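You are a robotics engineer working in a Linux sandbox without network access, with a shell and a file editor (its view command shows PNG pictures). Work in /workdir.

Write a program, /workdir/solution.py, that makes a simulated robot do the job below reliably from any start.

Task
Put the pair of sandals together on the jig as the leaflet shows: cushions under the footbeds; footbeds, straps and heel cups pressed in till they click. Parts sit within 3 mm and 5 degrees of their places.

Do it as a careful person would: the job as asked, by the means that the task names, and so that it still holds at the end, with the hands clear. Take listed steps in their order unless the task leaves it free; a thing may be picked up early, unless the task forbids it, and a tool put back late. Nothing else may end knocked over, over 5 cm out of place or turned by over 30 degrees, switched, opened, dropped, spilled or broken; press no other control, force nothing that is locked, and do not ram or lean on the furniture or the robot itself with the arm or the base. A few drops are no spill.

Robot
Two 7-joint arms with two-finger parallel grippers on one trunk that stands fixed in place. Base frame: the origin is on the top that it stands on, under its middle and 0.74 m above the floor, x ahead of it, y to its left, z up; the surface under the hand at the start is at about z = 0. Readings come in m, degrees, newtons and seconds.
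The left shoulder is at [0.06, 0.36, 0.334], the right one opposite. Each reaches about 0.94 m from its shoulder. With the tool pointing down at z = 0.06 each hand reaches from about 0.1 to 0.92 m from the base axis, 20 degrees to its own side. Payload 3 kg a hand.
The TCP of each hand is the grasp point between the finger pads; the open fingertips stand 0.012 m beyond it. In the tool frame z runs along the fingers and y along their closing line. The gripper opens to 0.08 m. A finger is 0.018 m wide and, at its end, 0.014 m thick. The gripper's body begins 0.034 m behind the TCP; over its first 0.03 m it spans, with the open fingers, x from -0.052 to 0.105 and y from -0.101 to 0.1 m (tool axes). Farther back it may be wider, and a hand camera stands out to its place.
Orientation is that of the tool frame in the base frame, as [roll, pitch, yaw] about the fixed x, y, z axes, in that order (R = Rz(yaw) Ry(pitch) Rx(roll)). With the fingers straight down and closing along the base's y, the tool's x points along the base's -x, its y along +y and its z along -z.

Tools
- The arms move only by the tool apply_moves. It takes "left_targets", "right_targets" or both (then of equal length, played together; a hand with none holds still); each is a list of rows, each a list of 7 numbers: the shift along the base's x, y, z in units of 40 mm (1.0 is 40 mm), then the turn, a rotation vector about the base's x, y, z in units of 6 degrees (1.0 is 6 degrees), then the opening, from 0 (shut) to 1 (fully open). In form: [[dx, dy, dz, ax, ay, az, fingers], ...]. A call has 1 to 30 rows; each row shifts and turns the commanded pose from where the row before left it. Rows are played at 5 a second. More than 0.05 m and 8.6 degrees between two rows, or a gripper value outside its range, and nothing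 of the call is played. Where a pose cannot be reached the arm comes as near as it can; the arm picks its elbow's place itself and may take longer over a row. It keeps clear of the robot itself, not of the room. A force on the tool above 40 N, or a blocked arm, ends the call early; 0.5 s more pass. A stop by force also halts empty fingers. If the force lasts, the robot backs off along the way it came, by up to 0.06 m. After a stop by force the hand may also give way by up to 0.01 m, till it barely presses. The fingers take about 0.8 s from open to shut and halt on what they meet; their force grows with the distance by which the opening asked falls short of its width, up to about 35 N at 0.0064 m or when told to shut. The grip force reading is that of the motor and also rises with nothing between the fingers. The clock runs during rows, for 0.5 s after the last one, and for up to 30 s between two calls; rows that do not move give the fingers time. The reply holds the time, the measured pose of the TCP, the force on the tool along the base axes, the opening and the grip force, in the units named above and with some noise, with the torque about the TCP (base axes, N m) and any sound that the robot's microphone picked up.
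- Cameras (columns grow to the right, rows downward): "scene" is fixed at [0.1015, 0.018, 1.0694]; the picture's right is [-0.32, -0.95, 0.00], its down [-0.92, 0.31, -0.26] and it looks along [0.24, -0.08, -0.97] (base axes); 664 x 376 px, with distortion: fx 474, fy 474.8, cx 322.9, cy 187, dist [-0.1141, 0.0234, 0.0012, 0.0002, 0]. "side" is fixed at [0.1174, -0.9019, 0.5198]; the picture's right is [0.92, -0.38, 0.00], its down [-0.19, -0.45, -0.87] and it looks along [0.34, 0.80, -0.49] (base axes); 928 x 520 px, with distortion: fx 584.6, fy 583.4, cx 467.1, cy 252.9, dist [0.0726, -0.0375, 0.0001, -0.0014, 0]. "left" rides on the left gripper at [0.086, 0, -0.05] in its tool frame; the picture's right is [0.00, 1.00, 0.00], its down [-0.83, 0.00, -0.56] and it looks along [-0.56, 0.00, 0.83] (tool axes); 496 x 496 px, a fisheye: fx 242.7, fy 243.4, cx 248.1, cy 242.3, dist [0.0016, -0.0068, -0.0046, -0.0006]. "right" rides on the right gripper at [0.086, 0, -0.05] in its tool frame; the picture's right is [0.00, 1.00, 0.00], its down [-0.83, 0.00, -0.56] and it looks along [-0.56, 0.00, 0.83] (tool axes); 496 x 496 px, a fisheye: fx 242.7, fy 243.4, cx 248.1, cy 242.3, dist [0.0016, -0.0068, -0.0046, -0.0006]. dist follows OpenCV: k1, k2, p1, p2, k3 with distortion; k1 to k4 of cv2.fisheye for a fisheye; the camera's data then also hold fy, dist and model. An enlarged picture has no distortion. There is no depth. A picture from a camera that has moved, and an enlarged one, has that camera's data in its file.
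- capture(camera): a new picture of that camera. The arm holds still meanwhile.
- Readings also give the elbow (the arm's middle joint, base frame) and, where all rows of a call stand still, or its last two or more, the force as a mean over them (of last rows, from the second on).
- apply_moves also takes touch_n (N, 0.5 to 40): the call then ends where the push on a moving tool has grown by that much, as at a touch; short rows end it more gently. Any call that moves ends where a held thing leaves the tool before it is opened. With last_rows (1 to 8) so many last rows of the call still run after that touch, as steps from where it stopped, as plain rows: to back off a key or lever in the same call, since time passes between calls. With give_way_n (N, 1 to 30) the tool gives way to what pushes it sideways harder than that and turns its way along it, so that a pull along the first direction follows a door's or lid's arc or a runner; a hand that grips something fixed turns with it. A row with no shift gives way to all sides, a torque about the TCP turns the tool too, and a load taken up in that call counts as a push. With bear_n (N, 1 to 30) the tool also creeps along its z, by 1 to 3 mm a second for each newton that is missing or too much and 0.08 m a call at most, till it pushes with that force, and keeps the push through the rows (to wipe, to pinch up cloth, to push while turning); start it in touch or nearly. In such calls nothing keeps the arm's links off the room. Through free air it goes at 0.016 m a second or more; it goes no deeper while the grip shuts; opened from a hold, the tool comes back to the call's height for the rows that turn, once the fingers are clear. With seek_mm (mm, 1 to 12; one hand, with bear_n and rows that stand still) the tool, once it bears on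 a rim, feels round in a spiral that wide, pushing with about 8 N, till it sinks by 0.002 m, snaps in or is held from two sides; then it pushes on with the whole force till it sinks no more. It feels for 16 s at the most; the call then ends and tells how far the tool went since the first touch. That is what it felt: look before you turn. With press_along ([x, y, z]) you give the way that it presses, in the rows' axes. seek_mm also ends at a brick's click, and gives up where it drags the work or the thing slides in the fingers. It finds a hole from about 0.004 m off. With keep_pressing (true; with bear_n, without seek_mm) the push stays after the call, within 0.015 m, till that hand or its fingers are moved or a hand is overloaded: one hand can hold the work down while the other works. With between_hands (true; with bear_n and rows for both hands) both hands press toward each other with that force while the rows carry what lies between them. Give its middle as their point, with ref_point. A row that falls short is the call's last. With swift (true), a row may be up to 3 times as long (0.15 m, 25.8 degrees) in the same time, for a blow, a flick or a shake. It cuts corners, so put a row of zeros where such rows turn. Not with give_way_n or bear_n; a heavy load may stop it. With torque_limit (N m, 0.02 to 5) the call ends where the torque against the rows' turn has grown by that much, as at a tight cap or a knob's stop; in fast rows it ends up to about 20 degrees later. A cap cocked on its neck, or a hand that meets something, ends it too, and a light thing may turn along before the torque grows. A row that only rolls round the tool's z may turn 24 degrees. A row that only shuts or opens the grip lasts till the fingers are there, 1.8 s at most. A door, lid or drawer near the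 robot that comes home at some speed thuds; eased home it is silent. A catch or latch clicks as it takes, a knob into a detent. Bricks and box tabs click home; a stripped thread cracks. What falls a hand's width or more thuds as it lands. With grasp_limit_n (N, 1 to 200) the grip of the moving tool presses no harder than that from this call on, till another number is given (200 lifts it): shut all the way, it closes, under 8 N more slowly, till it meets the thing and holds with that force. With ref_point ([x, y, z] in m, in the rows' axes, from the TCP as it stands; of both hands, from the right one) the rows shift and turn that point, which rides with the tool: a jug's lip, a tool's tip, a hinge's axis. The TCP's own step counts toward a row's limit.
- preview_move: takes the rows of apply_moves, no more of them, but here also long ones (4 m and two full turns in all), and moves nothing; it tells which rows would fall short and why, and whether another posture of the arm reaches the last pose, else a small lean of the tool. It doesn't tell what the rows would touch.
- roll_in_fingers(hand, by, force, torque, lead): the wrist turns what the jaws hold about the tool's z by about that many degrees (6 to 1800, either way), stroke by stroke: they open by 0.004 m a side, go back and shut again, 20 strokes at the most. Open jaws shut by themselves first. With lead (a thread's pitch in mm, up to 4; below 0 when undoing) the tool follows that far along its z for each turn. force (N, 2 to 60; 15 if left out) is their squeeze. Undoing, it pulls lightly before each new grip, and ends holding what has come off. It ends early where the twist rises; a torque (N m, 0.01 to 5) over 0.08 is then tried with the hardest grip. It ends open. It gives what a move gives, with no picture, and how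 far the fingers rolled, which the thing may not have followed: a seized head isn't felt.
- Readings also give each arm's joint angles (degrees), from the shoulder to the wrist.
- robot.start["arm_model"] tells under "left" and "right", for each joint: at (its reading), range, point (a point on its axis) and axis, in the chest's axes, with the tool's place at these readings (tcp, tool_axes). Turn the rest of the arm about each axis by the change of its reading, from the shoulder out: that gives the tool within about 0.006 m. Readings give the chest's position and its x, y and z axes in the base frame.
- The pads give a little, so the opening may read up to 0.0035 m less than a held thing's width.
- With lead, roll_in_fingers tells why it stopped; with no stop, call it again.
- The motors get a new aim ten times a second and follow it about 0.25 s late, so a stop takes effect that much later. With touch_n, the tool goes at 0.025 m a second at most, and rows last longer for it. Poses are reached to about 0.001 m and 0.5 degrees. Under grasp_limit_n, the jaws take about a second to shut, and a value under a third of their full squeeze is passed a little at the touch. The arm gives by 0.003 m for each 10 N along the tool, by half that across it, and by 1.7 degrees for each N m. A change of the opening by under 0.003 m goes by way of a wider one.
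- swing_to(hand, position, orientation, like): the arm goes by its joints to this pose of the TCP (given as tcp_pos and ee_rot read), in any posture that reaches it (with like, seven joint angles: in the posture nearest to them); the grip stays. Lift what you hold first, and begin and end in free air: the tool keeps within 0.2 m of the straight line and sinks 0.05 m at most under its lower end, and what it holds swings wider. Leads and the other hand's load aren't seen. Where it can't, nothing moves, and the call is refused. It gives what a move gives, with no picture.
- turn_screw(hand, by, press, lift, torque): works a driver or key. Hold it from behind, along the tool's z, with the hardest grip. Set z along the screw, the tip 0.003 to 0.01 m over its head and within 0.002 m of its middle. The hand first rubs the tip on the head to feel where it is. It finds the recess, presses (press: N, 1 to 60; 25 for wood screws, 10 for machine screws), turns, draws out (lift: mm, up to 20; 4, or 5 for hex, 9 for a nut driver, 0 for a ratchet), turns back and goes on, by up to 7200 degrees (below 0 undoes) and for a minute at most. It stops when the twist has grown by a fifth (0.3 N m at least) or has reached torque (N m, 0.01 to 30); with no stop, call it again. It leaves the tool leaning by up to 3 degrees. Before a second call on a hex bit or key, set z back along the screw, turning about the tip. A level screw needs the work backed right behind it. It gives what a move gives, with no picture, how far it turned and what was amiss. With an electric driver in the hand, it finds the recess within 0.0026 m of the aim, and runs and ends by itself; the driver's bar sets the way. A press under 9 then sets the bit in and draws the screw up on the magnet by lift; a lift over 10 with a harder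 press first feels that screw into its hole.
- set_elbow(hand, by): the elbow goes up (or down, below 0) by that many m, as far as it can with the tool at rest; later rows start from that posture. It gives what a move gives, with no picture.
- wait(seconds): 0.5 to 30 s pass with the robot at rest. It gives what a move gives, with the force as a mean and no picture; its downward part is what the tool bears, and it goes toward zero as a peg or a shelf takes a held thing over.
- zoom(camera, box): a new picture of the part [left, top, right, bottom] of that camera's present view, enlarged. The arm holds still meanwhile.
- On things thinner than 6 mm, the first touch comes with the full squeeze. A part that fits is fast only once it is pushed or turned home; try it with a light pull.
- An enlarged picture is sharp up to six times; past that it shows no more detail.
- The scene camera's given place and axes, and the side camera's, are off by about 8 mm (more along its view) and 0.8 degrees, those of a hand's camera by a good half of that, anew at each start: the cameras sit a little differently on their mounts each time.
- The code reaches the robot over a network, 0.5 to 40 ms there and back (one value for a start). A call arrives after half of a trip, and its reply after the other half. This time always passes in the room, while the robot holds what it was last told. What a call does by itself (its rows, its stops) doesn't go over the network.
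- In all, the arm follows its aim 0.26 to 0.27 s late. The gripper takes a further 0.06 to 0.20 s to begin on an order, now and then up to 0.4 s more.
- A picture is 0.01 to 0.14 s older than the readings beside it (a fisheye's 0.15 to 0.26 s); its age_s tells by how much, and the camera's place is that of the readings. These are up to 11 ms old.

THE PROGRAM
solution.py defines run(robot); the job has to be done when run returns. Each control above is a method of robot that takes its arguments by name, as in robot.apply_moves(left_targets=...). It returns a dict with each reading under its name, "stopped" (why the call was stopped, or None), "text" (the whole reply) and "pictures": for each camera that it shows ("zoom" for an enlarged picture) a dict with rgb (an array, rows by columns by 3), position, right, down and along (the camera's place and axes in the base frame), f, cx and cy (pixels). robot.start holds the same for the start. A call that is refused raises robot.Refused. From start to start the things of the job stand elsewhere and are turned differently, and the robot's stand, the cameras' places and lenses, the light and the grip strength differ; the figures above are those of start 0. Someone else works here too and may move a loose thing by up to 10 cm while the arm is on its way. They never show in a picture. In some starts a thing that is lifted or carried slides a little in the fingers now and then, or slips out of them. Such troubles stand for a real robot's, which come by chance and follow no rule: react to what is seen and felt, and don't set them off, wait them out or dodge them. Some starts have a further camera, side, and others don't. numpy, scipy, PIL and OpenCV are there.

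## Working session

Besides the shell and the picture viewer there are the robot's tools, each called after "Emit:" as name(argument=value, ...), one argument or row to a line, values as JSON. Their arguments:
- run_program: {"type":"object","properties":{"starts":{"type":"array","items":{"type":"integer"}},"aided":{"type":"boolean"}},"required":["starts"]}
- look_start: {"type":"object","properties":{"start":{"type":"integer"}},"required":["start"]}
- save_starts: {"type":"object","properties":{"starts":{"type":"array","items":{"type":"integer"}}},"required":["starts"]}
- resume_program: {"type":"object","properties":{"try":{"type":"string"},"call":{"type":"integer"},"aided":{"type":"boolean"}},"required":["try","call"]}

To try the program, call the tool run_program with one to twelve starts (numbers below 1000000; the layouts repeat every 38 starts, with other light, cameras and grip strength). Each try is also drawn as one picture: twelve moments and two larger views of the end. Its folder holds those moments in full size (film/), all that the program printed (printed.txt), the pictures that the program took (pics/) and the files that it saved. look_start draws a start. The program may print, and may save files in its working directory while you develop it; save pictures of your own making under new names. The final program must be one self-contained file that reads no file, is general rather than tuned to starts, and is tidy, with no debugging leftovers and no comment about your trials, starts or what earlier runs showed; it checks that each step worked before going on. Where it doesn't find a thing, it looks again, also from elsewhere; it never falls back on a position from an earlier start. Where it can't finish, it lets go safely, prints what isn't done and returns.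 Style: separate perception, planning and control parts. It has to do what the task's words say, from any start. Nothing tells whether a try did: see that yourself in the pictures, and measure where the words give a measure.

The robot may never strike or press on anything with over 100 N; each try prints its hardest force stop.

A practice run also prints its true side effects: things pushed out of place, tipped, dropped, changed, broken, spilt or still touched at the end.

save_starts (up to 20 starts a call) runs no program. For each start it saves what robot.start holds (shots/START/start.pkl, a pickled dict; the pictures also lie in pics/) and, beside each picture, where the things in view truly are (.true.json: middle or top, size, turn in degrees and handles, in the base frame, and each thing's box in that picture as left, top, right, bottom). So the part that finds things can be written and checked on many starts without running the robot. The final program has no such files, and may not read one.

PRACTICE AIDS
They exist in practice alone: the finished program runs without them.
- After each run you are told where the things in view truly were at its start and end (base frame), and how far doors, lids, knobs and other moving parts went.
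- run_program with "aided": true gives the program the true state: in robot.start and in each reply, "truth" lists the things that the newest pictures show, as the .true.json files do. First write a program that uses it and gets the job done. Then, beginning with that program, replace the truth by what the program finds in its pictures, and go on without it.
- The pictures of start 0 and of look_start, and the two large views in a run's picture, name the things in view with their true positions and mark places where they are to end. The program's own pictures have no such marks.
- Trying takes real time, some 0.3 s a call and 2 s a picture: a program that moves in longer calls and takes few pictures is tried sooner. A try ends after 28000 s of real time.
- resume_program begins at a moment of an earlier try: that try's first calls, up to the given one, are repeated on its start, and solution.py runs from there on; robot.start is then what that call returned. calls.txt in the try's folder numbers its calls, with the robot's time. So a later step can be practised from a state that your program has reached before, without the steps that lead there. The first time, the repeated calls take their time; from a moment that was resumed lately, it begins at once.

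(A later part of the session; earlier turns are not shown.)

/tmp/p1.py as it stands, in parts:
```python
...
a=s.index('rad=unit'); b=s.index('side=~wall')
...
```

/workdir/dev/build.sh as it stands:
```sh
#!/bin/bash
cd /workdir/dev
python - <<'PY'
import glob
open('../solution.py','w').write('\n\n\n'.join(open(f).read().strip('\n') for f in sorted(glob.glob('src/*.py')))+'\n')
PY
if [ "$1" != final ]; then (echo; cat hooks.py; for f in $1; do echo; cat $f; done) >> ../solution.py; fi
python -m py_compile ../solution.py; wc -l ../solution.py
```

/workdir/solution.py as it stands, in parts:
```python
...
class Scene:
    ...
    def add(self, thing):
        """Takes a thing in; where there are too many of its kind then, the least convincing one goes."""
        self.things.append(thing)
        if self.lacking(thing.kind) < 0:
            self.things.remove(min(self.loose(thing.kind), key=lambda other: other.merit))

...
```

```bash
cd /workdir/runs && for s in 160 188; do echo == $s; grep -n -i -B9 -A5 "40 N\|above\|overload" 049_start$s/dev.txt | cut -c1-230 | head -32; done
```

```text
== 160
214-  305.4     apply 8x [  0.4  -0.3 -38.2] f0 {'touch_n': 6} [0.285, 0.0639, 0.0693] F [-0.2, 0.3, 0.5] op 0.0265  ['head pan, tilt: [0.3, 61.8]'] 
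215-  306.4     wait   [0.2851, 0.0642, 0.0689] F [-1.3, 0.5, -0.1] op 0.0265  ['head pan, tilt: [0.3, 61.8]'] 
216-  306.4   #30 measure_load*1 heel cushion e0.85 c0.83 s0.81 d [-0.3 -1.2  3.6  1.2  0.2 -0.2] TRUE-err [-0.5 -1.9  3.6] yaw 0.0 tilt 1.6/2 
217-  306.4   #31 track left sole e0.86 c0.84 s0.75 d [-0.2 -0.2  0.1  0.   0.   0.1] TRUE-err [-0.5 -0.8  0. ] yaw -0.2 tilt 0.0/0 
218-  307.6     apply 1x [ -0.2   1.6 -11.1] f0 {'touch_n': 8} [0.2844, 0.0653, 0.058] F [-0.1, -0.7, -0.4] op 0.0265  ['head pan, tilt: [0.3, 61.8]'] 
219-  308.3     apply 1x [ 0.5  0.5 -0.2] f0 {'touch_n': 8} [0.2847, 0.0665, 0.0579] F [-1.1, -0.3, 0.3] op 0.0265  ['head pan, tilt: [0.3, 61.8]'] 
220-  309.1     apply 1x [ 0.2 -0.7 -0.1] f0 {'touch_n': 8} [0.2855, 0.0653, 0.0578] F [0.4, 0.6, 0.0] op 0.0265  ['head pan, tilt: [0.3, 61.8]'] 
221-  309.8     apply 1x [-0.6  0.5 -0. ] f0 {'touch_n': 8} [0.2847, 0.0666, 0.0581] F [0.1, 0.2, 1.1] op 0.0265  ['head pan, tilt: [0.3, 61.8]'] 
222-  310.6     apply 1x [ 0.2 -0.8 -0.3] f0 {'touch_n': 8} [0.2846, 0.0656, 0.0578] F [0.5, -0.1, -0.5] op 0.0265  ['head pan, tilt: [0.3, 61.8]'] 
223:  311.4     apply 4x [ 0.3  0.2 -8. ] f0 {'touch_n': 5} [0.2842, 0.0656, 0.0558] F [-0.3, 0.0, 2.3] op 0.0265 row 2 (left hand): the force on the tool passed its limit at 40 N (the readings are from after the stop) ['head pan,
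224-  312.2     apply 1x [0.  0.  1.8] f0  [0.2846, 0.0653, 0.0573] F [0.8, -0.6, -0.3] op 0.0265  ['head pan, tilt: [0.3, 61.8]'] 
225-  313.6     apply 1x [0. 0. 0.] f35  [0.2846, 0.0653, 0.0572] F [0.2, 0.8, 0.0] op 0.0346  ['head pan, tilt: [0.3, 61.8]'] 
226-  314.7     wait   [0.2846, 0.0653, 0.0572] F [-0.2, 0.1, 0.4] op 0.0346  ['head pan, tilt: [0.3, 61.8]'] 
227-  315.9     apply 3x [ 0.   0.  50.4] f35  [0.2851, 0.0651, 0.1071] F [-0.1, 0.6, -0.7] op 0.0346  ['head pan, tilt: [0.3, 61.8]'] 
228-  316.9     wait   [0.2852, 0.0654, 0.1081] F [-0.2, -0.1, -0.1] op 0.0346  ['head pan, tilt: [0.3, 61.8]'] 
== 188
425-  645.3 step ======== right footbed 1 real 1011 cpu 137
426-  645.3 pick right right footbed at [ 0.14 -0.68  0.  ] lean 0 hold [-21.  -1.   5.] w42 tilt 23 cost 5.3 lift 0.050
427-  647.5     swing   [0.2606, -0.5733, 0.1388] F [0.5, 0.2, -0.3] op 0.0594   [-85. -10.  26. 162.  40.  56.  14.]
428-  648.9     swing   [0.1145, -0.6825, 0.066] F [-0.5, 0.5, 0.2] op 0.0594   [-96.   6.  12. 161.  54.  28.  31.]
429-  650.2     apply 1x [0. 0. 0.] f56  [0.1151, -0.6825, 0.0663] F [-0.7, -0.2, 0.2] op 0.0564   
430-  651.2   #102 track right footbed e0.92 c0.99 s1.00 d [0.4 0.6 0.  0.  0.  0. ] TRUE-err [-0.2 -0.5  0.3] yaw 0.4 tilt 0.0/0 
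431-  653.0     apply 6x [  0.6   0.4 -29.9] f56 {'touch_n': 6} [0.1157, -0.682, 0.036] F [0.3, 0.2, 0.4] op 0.0564   
432-  654.1   #103 track right footbed e0.92 c0.99 s1.00 d [-0.3  0.1 -0.   0.   0.   0. ] TRUE-err [-0.5 -0.4  0.3] yaw 0.4 tilt 0.0/0 
433-  655.4     apply 4x [ -0.5   0.1 -19.8] f56 {'touch_n': 6} [0.1158, -0.6821, 0.0167] F [0.2, 0.1, -0.5] op 0.0564   
434:  656.4     apply 1x [0. 0. 0.] f0  [0.1155, -0.682, 0.0181] F [0.5, 0.4, 0.2] op 0.041 row 1 (right hand): the force on the tool passed its limit at 40 N (the readings are from after the stop)  
435-  657.3     apply 2x [ 0.   0.  48.2] f0  [0.1154, -0.6811, 0.0657] F [-0.4, 0.3, -0.4] op 0.041   
436-  658.3   #104 measure_load right footbed e0.91 c0.91 s0.88 d [ 1.2  0.2 -0.3  0.1 -0.9  0.3] TRUE-err [-0.3  0.2 -0.4] yaw -0.4 tilt 0.6/0 
437-  658.3 insert 
438-  660.5     swing   [0.3271, -0.4075, 0.1114] F [0.2, -0.2, 0.3] op 0.041   [-47. -15.  34. 171.  52.  39.  31.]
439-  661.5   #105 measure_load right footbed e0.94 c0.95 s0.89 d [-0.4  0.2 -0.  -0.   0.  -0. ] TRUE-err [ 0.2 -0.5 -0. ] yaw 0.3 tilt 0.1/1 
```

```bash
cd /workdir/dev && cp -r src src_049 && ./build.sh final && python - <<'E'
import ast,re,collections
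s=open('/workdir/solution.py').read(); t=ast.parse(s)
names=collections.Counter(re.findall(r'[A-Za-z_]\w*',s))
defs=set()
for n in ast.walk(t):
    if isinstance(n,(ast.FunctionDef,ast.ClassDef)): defs.add(n.name)
    if isinstance(n,ast.Name) and isinstance(n.ctx,ast.Store): defs.add(n.id)
    if isinstance(n,ast.Attribute) and isinstance(n.ctx,ast.Store): defs.add(n.attr)
    if isinstance(n,ast.alias): defs.add((n.asname or n.name).split('.')[-1])
print('once:',[d for d in defs if names[d]<2])
for f in ast.walk(t):
    if isinstance(f,ast.FunctionDef):
        st={n.id for n in ast.walk(f) if isinstance(n,ast.Name) and isinstance(n.ctx,ast.Store)}|{a.arg for a in f.args.args}
        ld={n.id for n in ast.walk(f) if isinstance(n,ast.Name) and isinstance(n.ctx,ast.Load)}
        if st-ld-{'_','self'}: print(f.name,st-ld-{'_','self'})
E
grep -n -i "truth\|open(\|pickle\|debug\|TODO\|trial\b" ../solution.py | head; grep -n "#" ../solution.py | grep -v "=====" | cut -c1-150
```

```text
2344 ../solution.py
once: []
746:    correction, trial = eye.correction, Thing(thing.kind, thing.pose)
750:        traces = [trace_edges(view, trial, others, scale) for view in views]
760:        trial.pose = pivot @ nudge((spread * state)[:6]) @ inverse(pivot) @ thing.pose
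763:    core = carry(trial.pose, thing.kind.shape.core)
766:    return Match(trial.pose, met @ sizes / (sizes.sum() + 1), colours.sum() / (len(colours) + 1),
27:# Geometry
118:# Model of the hand, in the tool frame
153:# Models of the parts, in mm: x points to the toes and z up from the surface that a part stands on
367:# A hold: the point between the pads, the line along which they close, the part's width there, how far above that point
368:# the tool should be, how awkward the hold is, and how much wider the fingers have to open where they come in askew.
369:# At a cost of UNSURE the camera hardly sees how the part hangs, and from FLIMSY on the hold is good for carrying only.
372:# A colour: log(red / green), log(blue / green) and the log of the brightness beside the table's, each with its spread.
385:    seat: tuple = ()        # its place on the jig or the sole
386:    lead: float = 0         # how far it sinks into that place
387:    turns: int = 1          # in how many turns about z it looks the same, or ROUND
388:    undersides: list = ()   # the directions that may point down when it has tipped over
389:    drop: float = 0         # how far above its place the fingers have to let go
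390:    crown: tuple = ()       # where it can be pressed, if it is one that latches
452:# The leaflet's steps: each is a kind of part and the side of the sandal that gets it.
515:        self.things = []                    # the jig and the parts
516:        self.lost = []                      # parts that have to be looked for, where they were last
517:        self.obstacles = np.zeros((0, 3))   # points on all else
518:        self.bare = np.zeros((0, 3))        # points of the table on which nothing else stands
575:# Perception
691:# A match of a model with pictures: the shares of its edges that were met, of its colour and of it that was in sight.
693:# What was found across a model's edges: their points, how a shift of each moves it across its edge in the picture,
694:# how it moves when blur swells the outline, and the distances and strengths of the edges in the picture near it.
970:# Planning
1009:    # Each ball: the joint that carries it, its place in that joint's frame and its radius, in mm.
1020:    # The robot keeps its arms out of upright cylinders around their feet.
1214:# A stop of the hand: the tool's pose, how far the fingers may open there, how far above it the swings begin and end,
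1215:# the postures for that upper pose with their costs, and a cost for how cramped and how hidden it is.
1217:# A transfer of a part, held by one of its holds, from where it lies to a goal pose.
1219:# A pose in which a part is let go over the origin, and the one in which it then comes to rest.
1221:# The same at a place of the table or at a seat, with the hand's stop there.
1551:# Control
1703:# What a hand holds: the part, the hold that it has on it, and the part's pose in the tool frame.
1780:# The job
```

Emit:
run_program(
  starts=[208,209,210,211,212,213,214,215,216,217,218,219],
)

```text
start 208: the program ran to its end; ended at 1387 s after 876 calls; force stops 0; side effects: none; picture: runs/050_start208/film.png
truly, at the start (base frame, m): sandal jig middle [0.269, -0.226, 0.016], turned -89.0 degrees; left sandal sole middle [0.325, -0.062, 0.014], turned 0.0 degrees; heel cushion middle [0.233, 0.129, 0.005], turned -70.0 degrees; ball cushion middle [0.491, -0.055, 0.005], turned 45.0 degrees; right sandal sole middle [0.327, -0.4, 0.014], turned 1.0 degrees; heel cushion middle [0.477, -0.428, 0.005], turned 85.0 degrees; ball cushion middle [0.465, -0.56, 0.005], turned 21.0 degrees; left footbed middle [0.135, 0.07, 0.004], turned 109.0 degrees; toe strap middle [0.663, 0.035, 0.022], turned -48.0 degrees; instep strap middle [0.376, 0.034, 0.028], turned 147.0 degrees; ankle strap middle [0.502, -0.126, 0.032], turned -22.0 degrees; heel cup middle [0.489, 0.141, 0.026], turned -101.0 degrees; right footbed middle [0.331, -0.52, 0.004], turned -4.0 degrees; toe strap middle [0.531, -0.551, 0.022], turned -173.0 degrees; instep strap middle [0.155, -0.625, 0.028], turned -165.0 degrees; ankle strap middle [0.493, -0.318, 0.032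], turned 20.0 degrees
truly, at the end (base frame, m): sandal jig middle [0.269, -0.226, 0.016], turned -89.0 degrees; left sandal sole middle [0.276, -0.17, 0.035], turned 1.0 degrees; ball cushion middle [0.316, -0.169, 0.036], turned 47.0 degrees; right sandal sole middle [0.279, -0.282, 0.035], turned 1.0 degrees; heel cushion middle [0.221, -0.283, 0.036], turned -123.0 degrees; ball cushion middle [0.319, -0.282, 0.036], turned 111.0 degrees; left footbed middle [0.277, -0.17, 0.045], turned 1.0 degrees; toe strap middle [0.71, -0.002, 0.01], turned -91.0 degrees; instep strap middle [0.376, 0.034, 0.028], turned 147.0 degrees; ankle strap middle [0.502, -0.126, 0.032], turned -22.0 degrees; heel cup middle [0.489, 0.141, 0.026], turned -101.0 degrees; right footbed middle [0.279, -0.282, 0.045], turned 1.0 degrees; toe strap middle [0.318, -0.17, 0.052], turned -179.0 degrees; instep strap middle [0.155, -0.625, 0.028], turned -165.0 degrees; ankle strap middle [0.493, -0.318, 0.032], turned 20.0 degrees; heel cup middle [0.397, -0.603, 0.026], turned 88.0 degrees
Trying again: the ball cushion doesn't sit right.
Trying again: the toe strap isn't between the fingers as it should be.
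Giving up: no toe strap was found that a hand can take.
Not done: the right sandal lacks its toe strap; the left sandal lacks its instep strap; the right sandal lacks its instep strap; the left sandal lacks its ankle strap; the right sandal lacks its ankle strap; the left sandal lacks its heel cup; the right sandal lacks its heel cup.

start 209: the program ran to its end; ended at 915 s after 796 calls; force stops 0; side effects: none; picture: runs/050_start209/film.png
truly, at the start (base frame, m): sandal jig middle [0.335, -0.39, 0.016], turned -90.0 degrees; left sandal sole middle [0.325, -0.212, 0.014], turned 0.0 degrees; heel cushion middle [0.169, 0.01, 0.005], turned -173.0 degrees; ball cushion middle [0.413, -0.014, 0.005], turned 8.0 degrees; right sandal sole middle [0.346, -0.568, 0.014], turned 2.0 degrees; heel cushion middle [0.49, -0.558, 0.005], turned 180.0 degrees; ball cushion middle [0.185, -0.615, 0.005], turned -75.0 degrees; left footbed middle [0.338, -0.092, 0.004], turned 6.0 degrees; toe strap middle [0.07, -0.123, 0.022], turned 23.0 degrees; instep strap middle [0.473, -0.204, 0.028], turned 118.0 degrees; ankle strap middle [0.496, -0.333, 0.032], turned 0.0 degrees; heel cup middle [0.624, -0.086, 0.026], turned -87.0 degrees; right footbed middle [0.135, -0.722, 0.004], turned 29.0 degrees; toe strap middle [0.477, -0.733, 0.022], turned -177.0 degrees; instep strap middle [0.645, -0.655, 0.028], turned 9.0 degrees; ankle strap middle [0.487, -0.442, 0.032], turned 11.0 degrees
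truly, at the end (base frame, m): sandal jig middle [0.335, -0.39, 0.016], turned -90.0 degrees; left sandal sole middle [0.344, -0.334, 0.035], turned 0.0 degrees; ball cushion middle [0.384, -0.334, 0.036], turned -66.0 degrees; right sandal sole middle [0.343, -0.447, 0.035], turned 0.0 degrees; heel cushion middle [0.285, -0.446, 0.036], turned -90.0 degrees; ball cushion middle [0.383, -0.447, 0.036], turned 17.0 degrees; left footbed middle [0.344, -0.334, 0.045], turned 1.0 degrees; toe strap middle [0.386, -0.334, 0.052], turned 0.0 degrees; instep strap middle [0.344, -0.334, 0.058], turned -180.0 degrees; ankle strap middle [0.304, -0.335, 0.062], turned -180.0 degrees; heel cup middle [0.266, -0.335, 0.056], turned 0.0 degrees; right footbed middle [0.344, -0.447, 0.045], turned 0.0 degrees; toe strap middle [0.385, -0.447, 0.052], turned -180.0 degrees; instep strap middle [0.343, -0.447, 0.058], turned 0.0 degrees; ankle strap middle [0.303, -0.447, 0.062], turned 0.0 degrees; heel cup middle [0.266, -0.447, 0.056], turned 0.0 degrees
Both sandals are together.

start 210: the program ran to its end; ended at 859 s after 779 calls; force stops 0; side effects: none; picture: runs/050_start210/film.png
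truly, at the start (base frame, m): sandal jig middle [0.335, -0.39, 0.016], turned -90.0 degrees; left sandal sole middle [0.316, -0.219, 0.014], turned 4.0 degrees; heel cushion middle [0.319, -0.021, 0.005], turned -176.0 degrees; ball cushion middle [0.075, -0.206, 0.005], turned 70.0 degrees; right sandal sole middle [0.311, -0.598, 0.014], turned -11.0 degrees; heel cushion middle [0.497, -0.743, 0.005], turned 5.0 degrees; ball cushion middle [0.476, -0.631, 0.005], turned 11.0 degrees; left footbed middle [0.371, -0.098, 0.004], turned 2.0 degrees; toe strap middle [0.544, -0.001, 0.022], turned -36.0 degrees; instep strap middle [0.487, -0.195, 0.028], turned -88.0 degrees; ankle strap middle [0.493, -0.37, 0.032], turned 0.0 degrees; heel cup middle [0.209, -0.005, 0.026], turned 170.0 degrees; right footbed middle [0.234, -0.747, 0.004], turned -25.0 degrees; toe strap middle [0.489, -0.548, 0.022], turned 22.0 degrees; instep strap middle [0.494, -0.272, 0.028], turned -85.0 degrees; ankle strap middle [0.509, -0.444, 0.032], turned 7.0 degrees
truly, at the end (base frame, m): sandal jig middle [0.335, -0.39, 0.016], turned -90.0 degrees; left sandal sole middle [0.343, -0.333, 0.035], turned 0.0 degrees; heel cushion middle [0.286, -0.332, 0.036], turned 121.0 degrees; right sandal sole middle [0.344, -0.446, 0.035], turned 0.0 degrees; heel cushion middle [0.287, -0.446, 0.036], turned 34.0 degrees; ball cushion middle [0.384, -0.446, 0.036], turned 25.0 degrees; left footbed middle [0.344, -0.333, 0.045], turned 0.0 degrees; toe strap middle [0.385, -0.333, 0.052], turned -1.0 degrees; instep strap middle [0.343, -0.333, 0.058], turned 180.0 degrees; ankle strap middle [0.303, -0.333, 0.062], turned 180.0 degrees; heel cup middle [0.266, -0.333, 0.056],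 turned 0.0 degrees; right footbed middle [0.345, -0.446, 0.045], turned 0.0 degrees; toe strap middle [0.386, -0.446, 0.052], turned 0.0 degrees; instep strap middle [0.344, -0.446, 0.058], turned 0.0 degrees; ankle strap middle [0.304, -0.446, 0.062], turned -180.0 degrees; heel cup middle [0.267, -0.446, 0.056], turned 0.0 degrees
Trying again: the instep strap slipped out of the fingers.
Both sandals are together.

start 211: the program ran to its end; ended at 811 s after 707 calls; force stops 0; side effects: none; picture: runs/050_start211/film.png
truly, at the start (base frame, m): sandal jig middle [0.335, -0.29, 0.016], turned -90.0 degrees; left sandal sole middle [0.325, -0.112, 0.014], turned 0.0 degrees; heel cushion middle [0.451, 0.093, 0.005], turned -170.0 degrees; ball cushion middle [0.216, 0.115, 0.005], turned -9.0 degrees; right sandal sole middle [0.399, -0.466, 0.014], turned 3.0 degrees; heel cushion middle [0.135, -0.451, 0.005], turned 121.0 degrees; ball cushion middle [0.308, -0.662, 0.005], turned -159.0 degrees; left footbed middle [0.351, -0.011, 0.004], turned -1.0 degrees; toe strap middle [0.062, -0.137, 0.022], turned -83.0 degrees; instep strap middle [0.336, 0.066, 0.028], turned 136.0 degrees; ankle strap middle [0.488, -0.255, 0.032], turned -3.0 degrees; heel cup middle [0.486, 0.027, 0.026], turned -174.0 degrees; right footbed middle [0.345, -0.572, 0.004], turned 1.0 degrees; toe strap middle [0.091, -0.539, 0.022], turned 87.0 degrees; instep strap middle [0.525, -0.597, 0.028], turned 105.0 degrees; ankle strap middle [0.497, -0.375, 0.032], turned 0.0 degrees
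truly, at the end (base frame, m): sandal jig middle [0.335, -0.29, 0.016], turned -90.0 degrees; left sandal sole middle [0.343, -0.235, 0.035], turned 0.0 degrees; heel cushion middle [0.286, -0.234, 0.036], turned -173.0 degrees; ball cushion middle [0.383, -0.235, 0.036], turned -71.0 degrees; right sandal sole middle [0.344, -0.346, 0.035], turned 0.0 degrees; heel cushion middle [0.286, -0.346, 0.036], turned 33.0 degrees; ball cushion middle [0.384, -0.346, 0.036], turned -100.0 degrees; left footbed middle [0.344, -0.235, 0.045], turned 0.0 degrees; toe strap middle [0.385, -0.235, 0.052], turned 0.0 degrees; instep strap middle [0.343, -0.235, 0.058], turned 180.0 degrees; ankle strap middle [0.303, -0.234, 0.062], turned 0.0 degrees; heel cup middle [0.266, -0.234, 0.056], turned 0.0 degrees; right footbed middle [0.344, -0.346, 0.045], turned 0.0 degrees; toe strap middle [0.386, -0.346, 0.052], turned 180.0 degrees; instep strap middle [0.344, -0.346, 0.058], turned 180.0 degrees; ankle strap middle [0.304, -0.346, 0.062], turned 180.0 degrees
Both sandals are together.

start 212: the program ran to its end; ended at 849 s after 765 calls; force stops 0; side effects: none; picture: runs/050_start212/film.png
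truly, at the start (base frame, m): sandal jig middle [0.335, -0.04, 0.016], turned -90.0 degrees; left sandal sole middle [0.323, 0.14, 0.014], turned 2.0 degrees; heel cushion middle [0.171, 0.171, 0.005], turned -118.0 degrees; ball cushion middle [0.463, 0.108, 0.005], turned 0.0 degrees; right sandal sole middle [0.329, -0.238, 0.014], turned 4.0 degrees; heel cushion middle [0.064, -0.224, 0.005], turned -139.0 degrees; ball cushion middle [0.143, -0.111, 0.005], turned -141.0 degrees; left footbed middle [0.225, 0.249, 0.004], turned -5.0 degrees; toe strap middle [0.493, 0.295, 0.022], turned 63.0 degrees; instep strap middle [0.498, 0.235, 0.028], turned 61.0 degrees; ankle strap middle [0.486, -0.021, 0.032], turned -12.0 degrees; heel cup middle [0.403, 0.293, 0.026], turned -60.0 degrees; right footbed middle [0.327, -0.343, 0.004], turned -174.0 degrees; toe strap middle [0.41, -0.461, 0.022], turned 167.0 degrees; instep strap middle [0.475, -0.295, 0.028], turned 143.0 degrees; ankle strap middle [0.498, -0.131, 0.032], turned -23.0 degrees
truly, at the end (base frame, m): sandal jig middle [0.335, -0.04, 0.016], turned -90.0 degrees; left sandal sole middle [0.342, 0.017, 0.035], turned 1.0 degrees; heel cushion middle [0.284, 0.016, 0.036], turned -148.0 degrees; ball cushion middle [0.382, 0.018, 0.036], turned 46.0 degrees; right sandal sole middle [0.342, -0.095, 0.035], turned 1.0 degrees; heel cushion middle [0.284, -0.095, 0.036], turned 12.0 degrees; ball cushion middle [0.383, -0.094, 0.036], turned -81.0 degrees; left footbed middle [0.343, 0.017, 0.045], turned 0.0 degrees; toe strap middle [0.384, 0.017, 0.052], turned 1.0 degrees; instep strap middle [0.342, 0.017, 0.058], turned 1.0 degrees; ankle strap middle [0.302, 0.016, 0.062], turned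 1.0 degrees; heel cup middle [0.264, 0.016, 0.056], turned 0.0 degrees; right footbed middle [0.343, -0.095, 0.045], turned 1.0 degrees; toe strap middle [0.384, -0.095, 0.052], turned -179.0 degrees; instep strap middle [0.342, -0.095, 0.058], turned -179.0 degrees; ankle strap middle [0.302, -0.096, 0.062], turned 1.0 degrees
Both sandals are together.

start 213: the program ran to its end; ended at 815 s after 771 calls; force stops 0; side effects: none; picture: runs/050_start213/film.png
truly, at the start (base frame, m): sandal jig middle [0.335, -0.14, 0.016], turned -90.0 degrees; left sandal sole middle [0.328, 0.031, 0.014], turned 0.0 degrees; heel cushion middle [0.556, 0.213, 0.005], turned 70.0 degrees; ball cushion middle [0.474, 0.065, 0.005], turned 107.0 degrees; right sandal sole middle [0.323, -0.311, 0.014], turned -3.0 degrees; heel cushion middle [0.428, -0.53, 0.005], turned 123.0 degrees; ball cushion middle [0.309, -0.505, 0.005], turned -78.0 degrees; left footbed middle [0.334, 0.181, 0.004], turned -1.0 degrees; toe strap middle [0.512, 0.156, 0.022], turned -86.0 degrees; instep strap middle [0.625, 0.234, 0.028], turned 55.0 degrees; ankle strap middle [0.485, -0.017, 0.032], turned -5.0 degrees; heel cup middle [0.167, 0.118, 0.026], turned 148.0 degrees; right footbed middle [0.288, -0.416, 0.004], turned 5.0 degrees; toe strap middle [0.468, -0.35, 0.022], turned 149.0 degrees; instep strap middle [0.481, -0.457, 0.028], turned -163.0 degrees; ankle strap middle [0.487, -0.152, 0.032], turned -1.0 degrees
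truly, at the end (base frame, m): sandal jig middle [0.335, -0.14, 0.016], turned -90.0 degrees; left sandal sole middle [0.343, -0.084, 0.035], turned 1.0 degrees; heel cushion middle [0.285, -0.086, 0.036], turned -49.0 degrees; ball cushion middle [0.383, -0.084, 0.036], turned 150.0 degrees; right sandal sole middle [0.344, -0.196, 0.035], turned 0.0 degrees; heel cushion middle [0.285, -0.195, 0.036], turned -27.0 degrees; ball cushion middle [0.383, -0.196, 0.036], turned 11.0 degrees; left footbed middle [0.344, -0.084, 0.045], turned 1.0 degrees; toe strap middle [0.385, -0.084, 0.052], turned -179.0 degrees; instep strap middle [0.343, -0.084, 0.058], turned 1.0 degrees; ankle strap middle [0.303, -0.085, 0.062], turned 1.0 degrees; heel cup middle [0.265, -0.085, 0.056], turned 1.0 degrees; right footbed middle [0.344, -0.196, 0.045], turned 0.0 degrees; toe strap middle [0.386, -0.196, 0.052], turned 180.0 degrees; instep strap middle [0.344, -0.196, 0.058], turned 180.0 degrees; ankle strap middle [0.304, -0.196, 0.062], turned 0.0 degrees
Both sandals are together.

start 214: the program ran to its end; ended at 780 s after 731 calls; force stops 0; side effects: none; picture: runs/050_start214/film.png
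truly, at the start (base frame, m): sandal jig middle [0.335, 0.01, 0.016], turned -90.0 degrees; left sandal sole middle [0.329, 0.191, 0.014], turned 0.0 degrees; heel cushion middle [0.534, 0.314, 0.005], turned 23.0 degrees; ball cushion middle [0.474, 0.343, 0.005], turned -36.0 degrees; right sandal sole middle [0.325, -0.168, 0.014], turned 0.0 degrees; heel cushion middle [0.464, -0.319, 0.005], turned 27.0 degrees; ball cushion middle [0.386, -0.285, 0.005], turned -18.0 degrees; left footbed middle [0.325, 0.282, 0.004], turned 0.0 degrees; toe strap middle [0.49, 0.192, 0.022], turned -12.0 degrees; instep strap middle [0.313, 0.376, 0.028], turned -106.0 degrees; ankle strap middle [0.487, 0.036, 0.032], turned -11.0 degrees; heel cup middle [0.175, 0.26, 0.026], turned 75.0 degrees; right footbed middle [0.251, -0.278, 0.004], turned -13.0 degrees; toe strap middle [0.518, -0.305, 0.022], turned -176.0 degrees; instep strap middle [0.472, -0.241, 0.028], turned 84.0 degrees; ankle strap middle [0.485, -0.117, 0.032], turned 1.0 degrees
truly, at the end (base frame, m): sandal jig middle [0.335, 0.01, 0.016], turned -90.0 degrees; left sandal sole middle [0.344, 0.066, 0.035], turned 0.0 degrees; heel cushion middle [0.286, 0.066, 0.036], turned 21.0 degrees; ball cushion middle [0.384, 0.066, 0.036], turned -95.0 degrees; right sandal sole middle [0.343, -0.046, 0.035], turned -1.0 degrees; heel cushion middle [0.284, -0.046, 0.036], turned 25.0 degrees; ball cushion middle [0.383, -0.046, 0.036], turned 27.0 degrees; left footbed middle [0.344, 0.066, 0.045], turned 0.0 degrees; toe strap middle [0.386, 0.066, 0.052], turned 0.0 degrees; instep strap middle [0.344, 0.066, 0.058], turned -180.0 degrees; ankle strap middle [0.304, 0.066, 0.062], turned 0.0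 degrees; heel cup middle [0.266, 0.066, 0.056], turned 0.0 degrees; right footbed middle [0.343, -0.046, 0.045], turned -1.0 degrees; toe strap middle [0.385, -0.047, 0.052], turned 179.0 degrees; instep strap middle [0.343, -0.046, 0.058], turned 179.0 degrees; ankle strap middle [0.303, -0.046, 0.062], turned -1.0 degrees
Both sandals are together.

start 215: the program ran to its end; ended at 962 s after 868 calls; force stops 0; side effects: none; picture: runs/050_start215/film.png
truly, at the start (base frame, m): sandal jig middle [0.285, -0.24, 0.016], turned -90.0 degrees; left sandal sole middle [0.282, -0.063, 0.014], turned -2.0 degrees; heel cushion middle [0.53, 0.117, 0.005], turned -82.0 degrees; ball cushion middle [0.025, -0.097, 0.005], turned 151.0 degrees; right sandal sole middle [0.245, -0.418, 0.014], turned -2.0 degrees; heel cushion middle [0.033, -0.47, 0.005], turned -114.0 degrees; ball cushion middle [0.525, -0.541, 0.005], turned 165.0 degrees; left footbed middle [0.293, 0.075, 0.004], turned -13.0 degrees; toe strap middle [0.07, 0.162, 0.022], turned -179.0 degrees; instep strap middle [0.117, -0.033, 0.028], turned 114.0 degrees; ankle strap middle [0.446, -0.187, 0.032], turned 0.0 degrees; heel cup middle [0.53, 0.042, 0.026], turned -164.0 degrees; right footbed middle [0.28, -0.52, 0.004], turned 4.0 degrees; toe strap middle [0.087, -0.53, 0.022], turned 177.0 degrees; instep strap middle [0.411, -0.395, 0.028], turned -166.0 degrees; ankle strap middle [0.441, -0.275, 0.032], turned -16.0 degrees
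truly, at the end (base frame, m): sandal jig middle [0.285, -0.24, 0.016], turned -90.0 degrees; left sandal sole middle [0.293, -0.185, 0.035], turned 0.0 degrees; ball cushion middle [0.334, -0.185, 0.036], turned -29.0 degrees; right sandal sole middle [0.292, -0.295, 0.035], turned 1.0 degrees; heel cushion middle [0.233, -0.295, 0.036], turned 98.0 degrees; ball cushion middle [0.331, -0.294, 0.036], turned -136.0 degrees; left footbed middle [0.294, -0.185, 0.045], turned 0.0 degrees; toe strap middle [0.335, -0.185, 0.052], turned 180.0 degrees; instep strap middle [0.293, -0.185, 0.058], turned 180.0 degrees; ankle strap middle [0.253, -0.184, 0.062], turned 0.0 degrees; heel cup middle [0.216, -0.184, 0.056], turned 0.0 degrees; right footbed middle [0.293, -0.295, 0.045], turned 1.0 degrees; toe strap middle [0.334, -0.294, 0.052], turned -179.0 degrees; instep strap middle [0.292, -0.295, 0.058], turned -179.0 degrees; ankle strap middle [0.252, -0.295, 0.062], turned -179.0 degrees; heel cup middle [0.215, -0.296, 0.056], turned 1.0 degrees
Both sandals are together.

start 216: the program ran to its end; ended at 809 s after 732 calls; force stops 0; side effects: none; picture: runs/050_start216/film.png
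truly, at the start (base frame, m): sandal jig middle [0.335, -0.19, 0.016], turned -90.0 degrees; left sandal sole middle [0.286, -0.018, 0.014], turned -3.0 degrees; heel cushion middle [0.093, 0.084, 0.005], turned -83.0 degrees; ball cushion middle [0.588, 0.102, 0.005], turned 159.0 degrees; right sandal sole middle [0.315, -0.364, 0.014], turned 0.0 degrees; heel cushion middle [0.543, -0.472, 0.005], turned -85.0 degrees; ball cushion middle [0.483, -0.431, 0.005], turned -26.0 degrees; left footbed middle [0.224, 0.121, 0.004], turned -178.0 degrees; toe strap middle [0.482, 0.138, 0.022], turned -35.0 degrees; instep strap middle [0.492, -0.014, 0.028], turned -9.0 degrees; ankle strap middle [0.426, -0.026, 0.032], turned 13.0 degrees; heel cup middle [0.387, 0.084, 0.026], turned 163.0 degrees; right footbed middle [0.312, -0.509, 0.004], turned -31.0 degrees; toe strap middle [0.608, -0.458, 0.022], turned -163.0 degrees; instep strap middle [0.468, -0.354, 0.028], turned 13.0 degrees; ankle strap middle [0.5, -0.253, 0.032], turned 1.0 degrees
truly, at the end (base frame, m): sandal jig middle [0.335, -0.19, 0.016], turned -90.0 degrees; left sandal sole middle [0.342, -0.135, 0.035], turned -1.0 degrees; heel cushion middle [0.284, -0.134, 0.036], turned -113.0 degrees; right sandal sole middle [0.344, -0.246, 0.035], turned 0.0 degrees; heel cushion middle [0.286, -0.246, 0.036], turned -25.0 degrees; ball cushion middle [0.383, -0.246, 0.036], turned -41.0 degrees; left footbed middle [0.343, -0.135, 0.045], turned -1.0 degrees; toe strap middle [0.384, -0.135, 0.052], turned 0.0 degrees; instep strap middle [0.342, -0.135, 0.058], turned 0.0 degrees; ankle strap middle [0.302, -0.134, 0.062], turned 0.0 degrees; heel cup middle [0.265, -0.134, 0.056],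 turned 0.0 degrees; right footbed middle [0.344, -0.246, 0.045], turned 0.0 degrees; toe strap middle [0.386, -0.246, 0.052], turned -180.0 degrees; instep strap middle [0.344, -0.246, 0.058], turned 0.0 degrees; ankle strap middle [0.304, -0.246, 0.062], turned 0.0 degrees; heel cup middle [0.266, -0.246, 0.056], turned 0.0 degrees
Both sandals are together.

start 217: the program ran to its end; ended at 868 s after 806 calls; force stops 0; side effects: none; picture: runs/050_start217/film.png
truly, at the start (base frame, m): sandal jig middle [0.335, 0.01, 0.016], turned -90.0 degrees; left sandal sole middle [0.322, 0.189, 0.014], turned 2.0 degrees; heel cushion middle [0.167, 0.13, 0.005], turned 159.0 degrees; ball cushion middle [0.493, 0.377, 0.005], turned -152.0 degrees; right sandal sole middle [0.336, -0.167, 0.014], turned -4.0 degrees; heel cushion middle [0.398, -0.348, 0.005], turned 101.0 degrees; ball cushion middle [0.191, -0.18, 0.005], turned -24.0 degrees; left footbed middle [0.325, 0.282, 0.004], turned 0.0 degrees; toe strap middle [0.474, 0.264, 0.022], turned -65.0 degrees; instep strap middle [0.569, 0.308, 0.028], turned -43.0 degrees; ankle strap middle [0.457, 0.172, 0.032], turned 19.0 degrees; heel cup middle [0.354, 0.378, 0.026], turned 19.0 degrees; right footbed middle [0.334, -0.264, 0.004], turned -1.0 degrees; toe strap middle [0.489, -0.314, 0.022], turned 0.0 degrees; instep strap middle [0.124, -0.235, 0.008], turned 64.0 degrees; ankle strap middle [0.497, -0.128, 0.032], turned -15.0 degrees
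truly, at the end (base frame, m): sandal jig middle [0.335, 0.01, 0.016], turned -90.0 degrees; left sandal sole middle [0.343, 0.067, 0.035], turned 0.0 degrees; heel cushion middle [0.285, 0.067, 0.036], turned 160.0 degrees; ball cushion middle [0.384, 0.067, 0.036], turned 163.0 degrees; right sandal sole middle [0.343, -0.046, 0.035], turned 1.0 degrees; heel cushion middle [0.285, -0.048, 0.036], turned 101.0 degrees; ball cushion middle [0.382, -0.045, 0.036], turned -8.0 degrees; left footbed middle [0.344, 0.067, 0.045], turned 0.0 degrees; toe strap middle [0.385, 0.067, 0.052], turned -1.0 degrees; instep strap middle [0.343, 0.067, 0.058], turned 0.0 degrees; ankle strap middle [0.303, 0.067, 0.062], turned 0.0 degrees; heel cup middle [0.266, 0.067, 0.056], turned 0.0 degrees; right footbed middle [0.343, -0.046, 0.045], turned 1.0 degrees; toe strap middle [0.385, -0.046, 0.052], turned 1.0 degrees; instep strap middle [0.343, -0.046, 0.058], turned 0.0 degrees; ankle strap middle [0.303, -0.047, 0.062], turned 1.0 degrees
Trying again: the ball cushion isn't where it was.
Trying again: there is no room for the hand.
Both sandals are together.

start 218: the program ran to its end; ended at 794 s after 732 calls; force stops 0; side effects: none; picture: runs/050_start218/film.png
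truly, at the start (base frame, m): sandal jig middle [0.335, -0.29, 0.016], turned -90.0 degrees; left sandal sole middle [0.351, -0.114, 0.014], turned -6.0 degrees; heel cushion middle [0.12, -0.145, 0.005], turned -101.0 degrees; ball cushion middle [0.145, -0.009, 0.005], turned -120.0 degrees; right sandal sole middle [0.356, -0.513, 0.014], turned -5.0 degrees; heel cushion middle [0.208, -0.506, 0.005], turned -3.0 degrees; ball cushion middle [0.588, -0.54, 0.005], turned -33.0 degrees; left footbed middle [0.337, 0.01, 0.004], turned 2.0 degrees; toe strap middle [0.582, 0.018, 0.022], turned 121.0 degrees; instep strap middle [0.483, -0.125, 0.028], turned 13.0 degrees; ankle strap middle [0.483, -0.235, 0.032], turned 2.0 degrees; heel cup middle [0.566, 0.084, 0.026], turned -107.0 degrees; right footbed middle [0.179, -0.631, 0.004], turned -174.0 degrees; toe strap middle [0.376, -0.656, 0.022], turned -162.0 degrees; instep strap middle [0.442, -0.615, 0.028], turned -109.0 degrees; ankle strap middle [0.492, -0.344, 0.032], turned -4.0 degrees
truly, at the end (base frame, m): sandal jig middle [0.335, -0.29, 0.016], turned -90.0 degrees; left sandal sole middle [0.344, -0.235, 0.035], turned 0.0 degrees; right sandal sole middle [0.344, -0.346, 0.035], turned 0.0 degrees; heel cushion middle [0.286, -0.345, 0.036], turned 177.0 degrees; ball cushion middle [0.384, -0.346, 0.036], turned -17.0 degrees; left footbed middle [0.344, -0.235, 0.045], turned 0.0 degrees; toe strap middle [0.386, -0.235, 0.052], turned 0.0 degrees; instep strap middle [0.344, -0.235, 0.058], turned 0.0 degrees; ankle strap middle [0.304, -0.235, 0.062], turned 0.0 degrees; heel cup middle [0.266, -0.235, 0.056], turned 0.0 degrees; right footbed middle [0.344, -0.346, 0.045],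 turned 0.0 degrees; toe strap middle [0.386, -0.346, 0.052], turned 180.0 degrees; instep strap middle [0.344, -0.346, 0.058], turned 0.0 degrees; ankle strap middle [0.304, -0.346, 0.062], turned 180.0 degrees; heel cup middle [0.266, -0.345, 0.056], turned 0.0 degrees
Both sandals are together.

start 219: the program ran to its end; ended at 949 s after 798 calls; force stops 0; side effects: none; picture: runs/050_start219/film.png
truly, at the start (base frame, m): sandal jig middle [0.335, -0.04, 0.016], turned -90.0 degrees; left sandal sole middle [0.357, 0.134, 0.014], turned -2.0 degrees; heel cushion middle [0.212, 0.124, 0.005], turned 123.0 degrees; ball cushion middle [0.458, 0.293, 0.005], turned -20.0 degrees; right sandal sole middle [0.324, -0.21, 0.014], turned -1.0 degrees; heel cushion middle [0.247, -0.426, 0.005], turned -12.0 degrees; ball cushion middle [0.309, -0.387, 0.005], turned 13.0 degrees; left footbed middle [0.294, 0.239, 0.004], turned -3.0 degrees; toe strap middle [0.5, 0.15, 0.022], turned -12.0 degrees; instep strap middle [0.637, 0.208, 0.028], turned 157.0 degrees; ankle strap middle [0.497, 0.037, 0.032], turned 12.0 degrees; heel cup middle [0.538, 0.315, 0.026], turned -76.0 degrees; right footbed middle [0.316, -0.301, 0.004], turned 2.0 degrees; toe strap middle [0.437, -0.444, 0.022], turned -76.0 degrees; instep strap middle [0.582, -0.325, 0.028], turned 95.0 degrees; ankle strap middle [0.486, -0.075, 0.032], turned -1.0 degrees
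truly, at the end (base frame, m): sandal jig middle [0.335, -0.04, 0.016], turned -90.0 degrees; left sandal sole middle [0.343, 0.016, 0.035], turned -1.0 degrees; heel cushion middle [0.285, 0.017, 0.036], turned 122.0 degrees; ball cushion middle [0.384, 0.016, 0.036], turned -66.0 degrees; right sandal sole middle [0.343, -0.095, 0.035], turned 0.0 degrees; heel cushion middle [0.285, -0.095, 0.036], turned -103.0 degrees; ball cushion middle [0.383, -0.096, 0.036], turned -2.0 degrees; left footbed middle [0.344, 0.016, 0.045], turned -1.0 degrees; toe strap middle [0.385, 0.016, 0.052], turned 0.0 degrees; instep strap middle [0.343, 0.016, 0.058], turned 179.0 degrees; ankle strap middle [0.303, 0.017, 0.062], turned 0.0 degrees; heel cup middle [0.266, 0.017, 0.056], turned 0.0 degrees; right footbed middle [0.343, -0.095, 0.045], turned 0.0 degrees; toe strap middle [0.385, -0.095, 0.052], turned -179.0 degrees; instep strap middle [0.343, -0.095, 0.058], turned -180.0 degrees; ankle strap middle [0.303, -0.096, 0.062], turned 0.0 degrees
Trying again: the right footbed slipped out of the fingers.
Trying again: the hand met something on its way down.
Trying again: the instep strap isn't where it was.
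Both sandals are together.
```

```bash
cd /workdir; ls; ls runs | tail -15; ls runs/050_start208; cat runs/050_start208/printed.txt | tail -40; wc -l solution.py
```

```text
__pycache__
dev
pics
runs
shots
solution.py
start0
049_start168
049_start169
049_start188
050_start208
050_start209
050_start210
050_start211
050_start212
050_start213
050_start214
050_start215
050_start216
050_start217
050_start218
050_start219
calls.txt
film
film.png
pics
printed.txt
solution.py
Trying again: the ball cushion doesn't sit right.
Trying again: the toe strap isn't between the fingers as it should be.
Giving up: no toe strap was found that a hand can take.
Not done: the right sandal lacks its toe strap; the left sandal lacks its instep strap; the right sandal lacks its instep strap; the left sandal lacks its ankle strap; the right sandal lacks its ankle strap; the left sandal lacks its heel cup; the right sandal lacks its heel cup.
2344 solution.py
```

```bash
cd /workdir; ls dev dev/src; wc -l dev/src/*; cat runs/050_start208/calls.txt | cut -c1-200 | tail -80
```

```text
dev:
ba.py
build.sh
cal0.pkl
cal18.pkl
cock.py
cock2.py
collect.py
data.py
drops.py
ed.py
endtruth.py
exp1.py
exp2.py
exp3.py
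exp4.py
geo.py
grasplog.py
holdstat.py
hooks.py
inject.py
jit.py
jit2.py
kin0.py
lib0.py
load.py
mkinject.py
mont.py
outl.pkl
outl.py
plotlay.py
refit.py
resid.py
rp.py
sf.py
smap.py
src
src_026
src_027
src_031
src_032
src_038
src_042
src_043
src_046
src_049
t1.py
t2.py
t36.py
t_chance.py
t_chance2.py
t_cock.py
t_cock2.py
t_plan.py
t_search.py
t_search2.py
t_sits.py
t_slid.py
t_stereo.py
t_stuck.py
t_x.py
truth.py
v_tmp.py
viewlog.py
why.py

dev/src:
00_base.py
10_parts.py
20_view.py
22_fit.py
24_search.py
26_stereo.py
40_kin.py
45_plan.py
60_control.py
70_scout.py
80_job.py
   151 dev/src/00_base.py
   420 dev/src/10_parts.py
   115 dev/src/20_view.py
    91 dev/src/22_fit.py
   132 dev/src/24_search.py
    59 dev/src/26_stereo.py
   244 dev/src/40_kin.py
   337 dev/src/45_plan.py
   229 dev/src/60_control.py
   279 dev/src/70_scout.py
   285 dev/src/80_job.py
  2342 total
795 1182.0 s wait
796 1182.0 s zoom
797 1183.5 s swing_to
798 1184.5 s wait
799 1184.5 s zoom
800 1199.4 s swing_to
801 1200.4 s wait
802 1200.5 s capture
803 1200.8 s zoom
804 1202.0 s zoom
805 1203.0 s zoom
806 1205.1 s zoom
807 1208.4 s swing_to
808 1209.4 s wait
809 1209.4 s zoom
810 1212.5 s swing_to
811 1213.5 s wait
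812 1213.5 s zoom
813 1214.8 s swing_to
814 1215.8 s wait
815 1215.8 s zoom
816 1230.8 s swing_to
817 1232.8 s swing_to
818 1235.4 s swing_to
819 1237.7 s swing_to
820 1239.6 s swing_to
821 1240.6 s wait
822 1240.6 s zoom
823 1245.2 s swing_to
824 1246.2 s wait
825 1246.2 s zoom
826 1248.7 s swing_to
827 1249.7 s wait
828 1249.8 s zoom
829 1267.0 s apply_moves
830 1285.3 s swing_to
831 1288.2 s swing_to
832 1290.2 s swing_to
833 1293.6 s swing_to
834 1294.6 s wait
835 1294.6 s capture
836 1297.7 s swing_to
837 1298.7 s wait
838 1298.7 s capture
839 1299.0 s zoom
840 1305.8 s swing_to
841 1306.8 s wait
842 1306.9 s zoom
843 1312.7 s swing_to
844 1313.7 s wait
845 1313.7 s zoom
846 1318.5 s swing_to
847 1319.5 s wait
848 1319.5 s zoom
849 1332.8 s swing_to
850 1333.8 s wait
851 1333.8 s capture
852 1334.2 s zoom
853 1341.1 s swing_to
854 1342.1 s wait
855 1342.1 s zoom
856 1346.9 s swing_to
857 1348.0 s wait
858 1348.0 s zoom
859 1353.8 s swing_to
860 1354.8 s wait
861 1354.8 s zoom
862 1366.7 s swing_to
863 1369.5 s swing_to
864 1372.0 s swing_to
865 1373.0 s wait
866 1373.0 s capture
867 1374.5 s swing_to
868 1375.5 s wait
869 1375.5 s capture
870 1380.9 s swing_to
871 1381.9 s wait
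872 1381.9 s capture
873 1382.3 s zoom
874 1387.3 s swing_to
```

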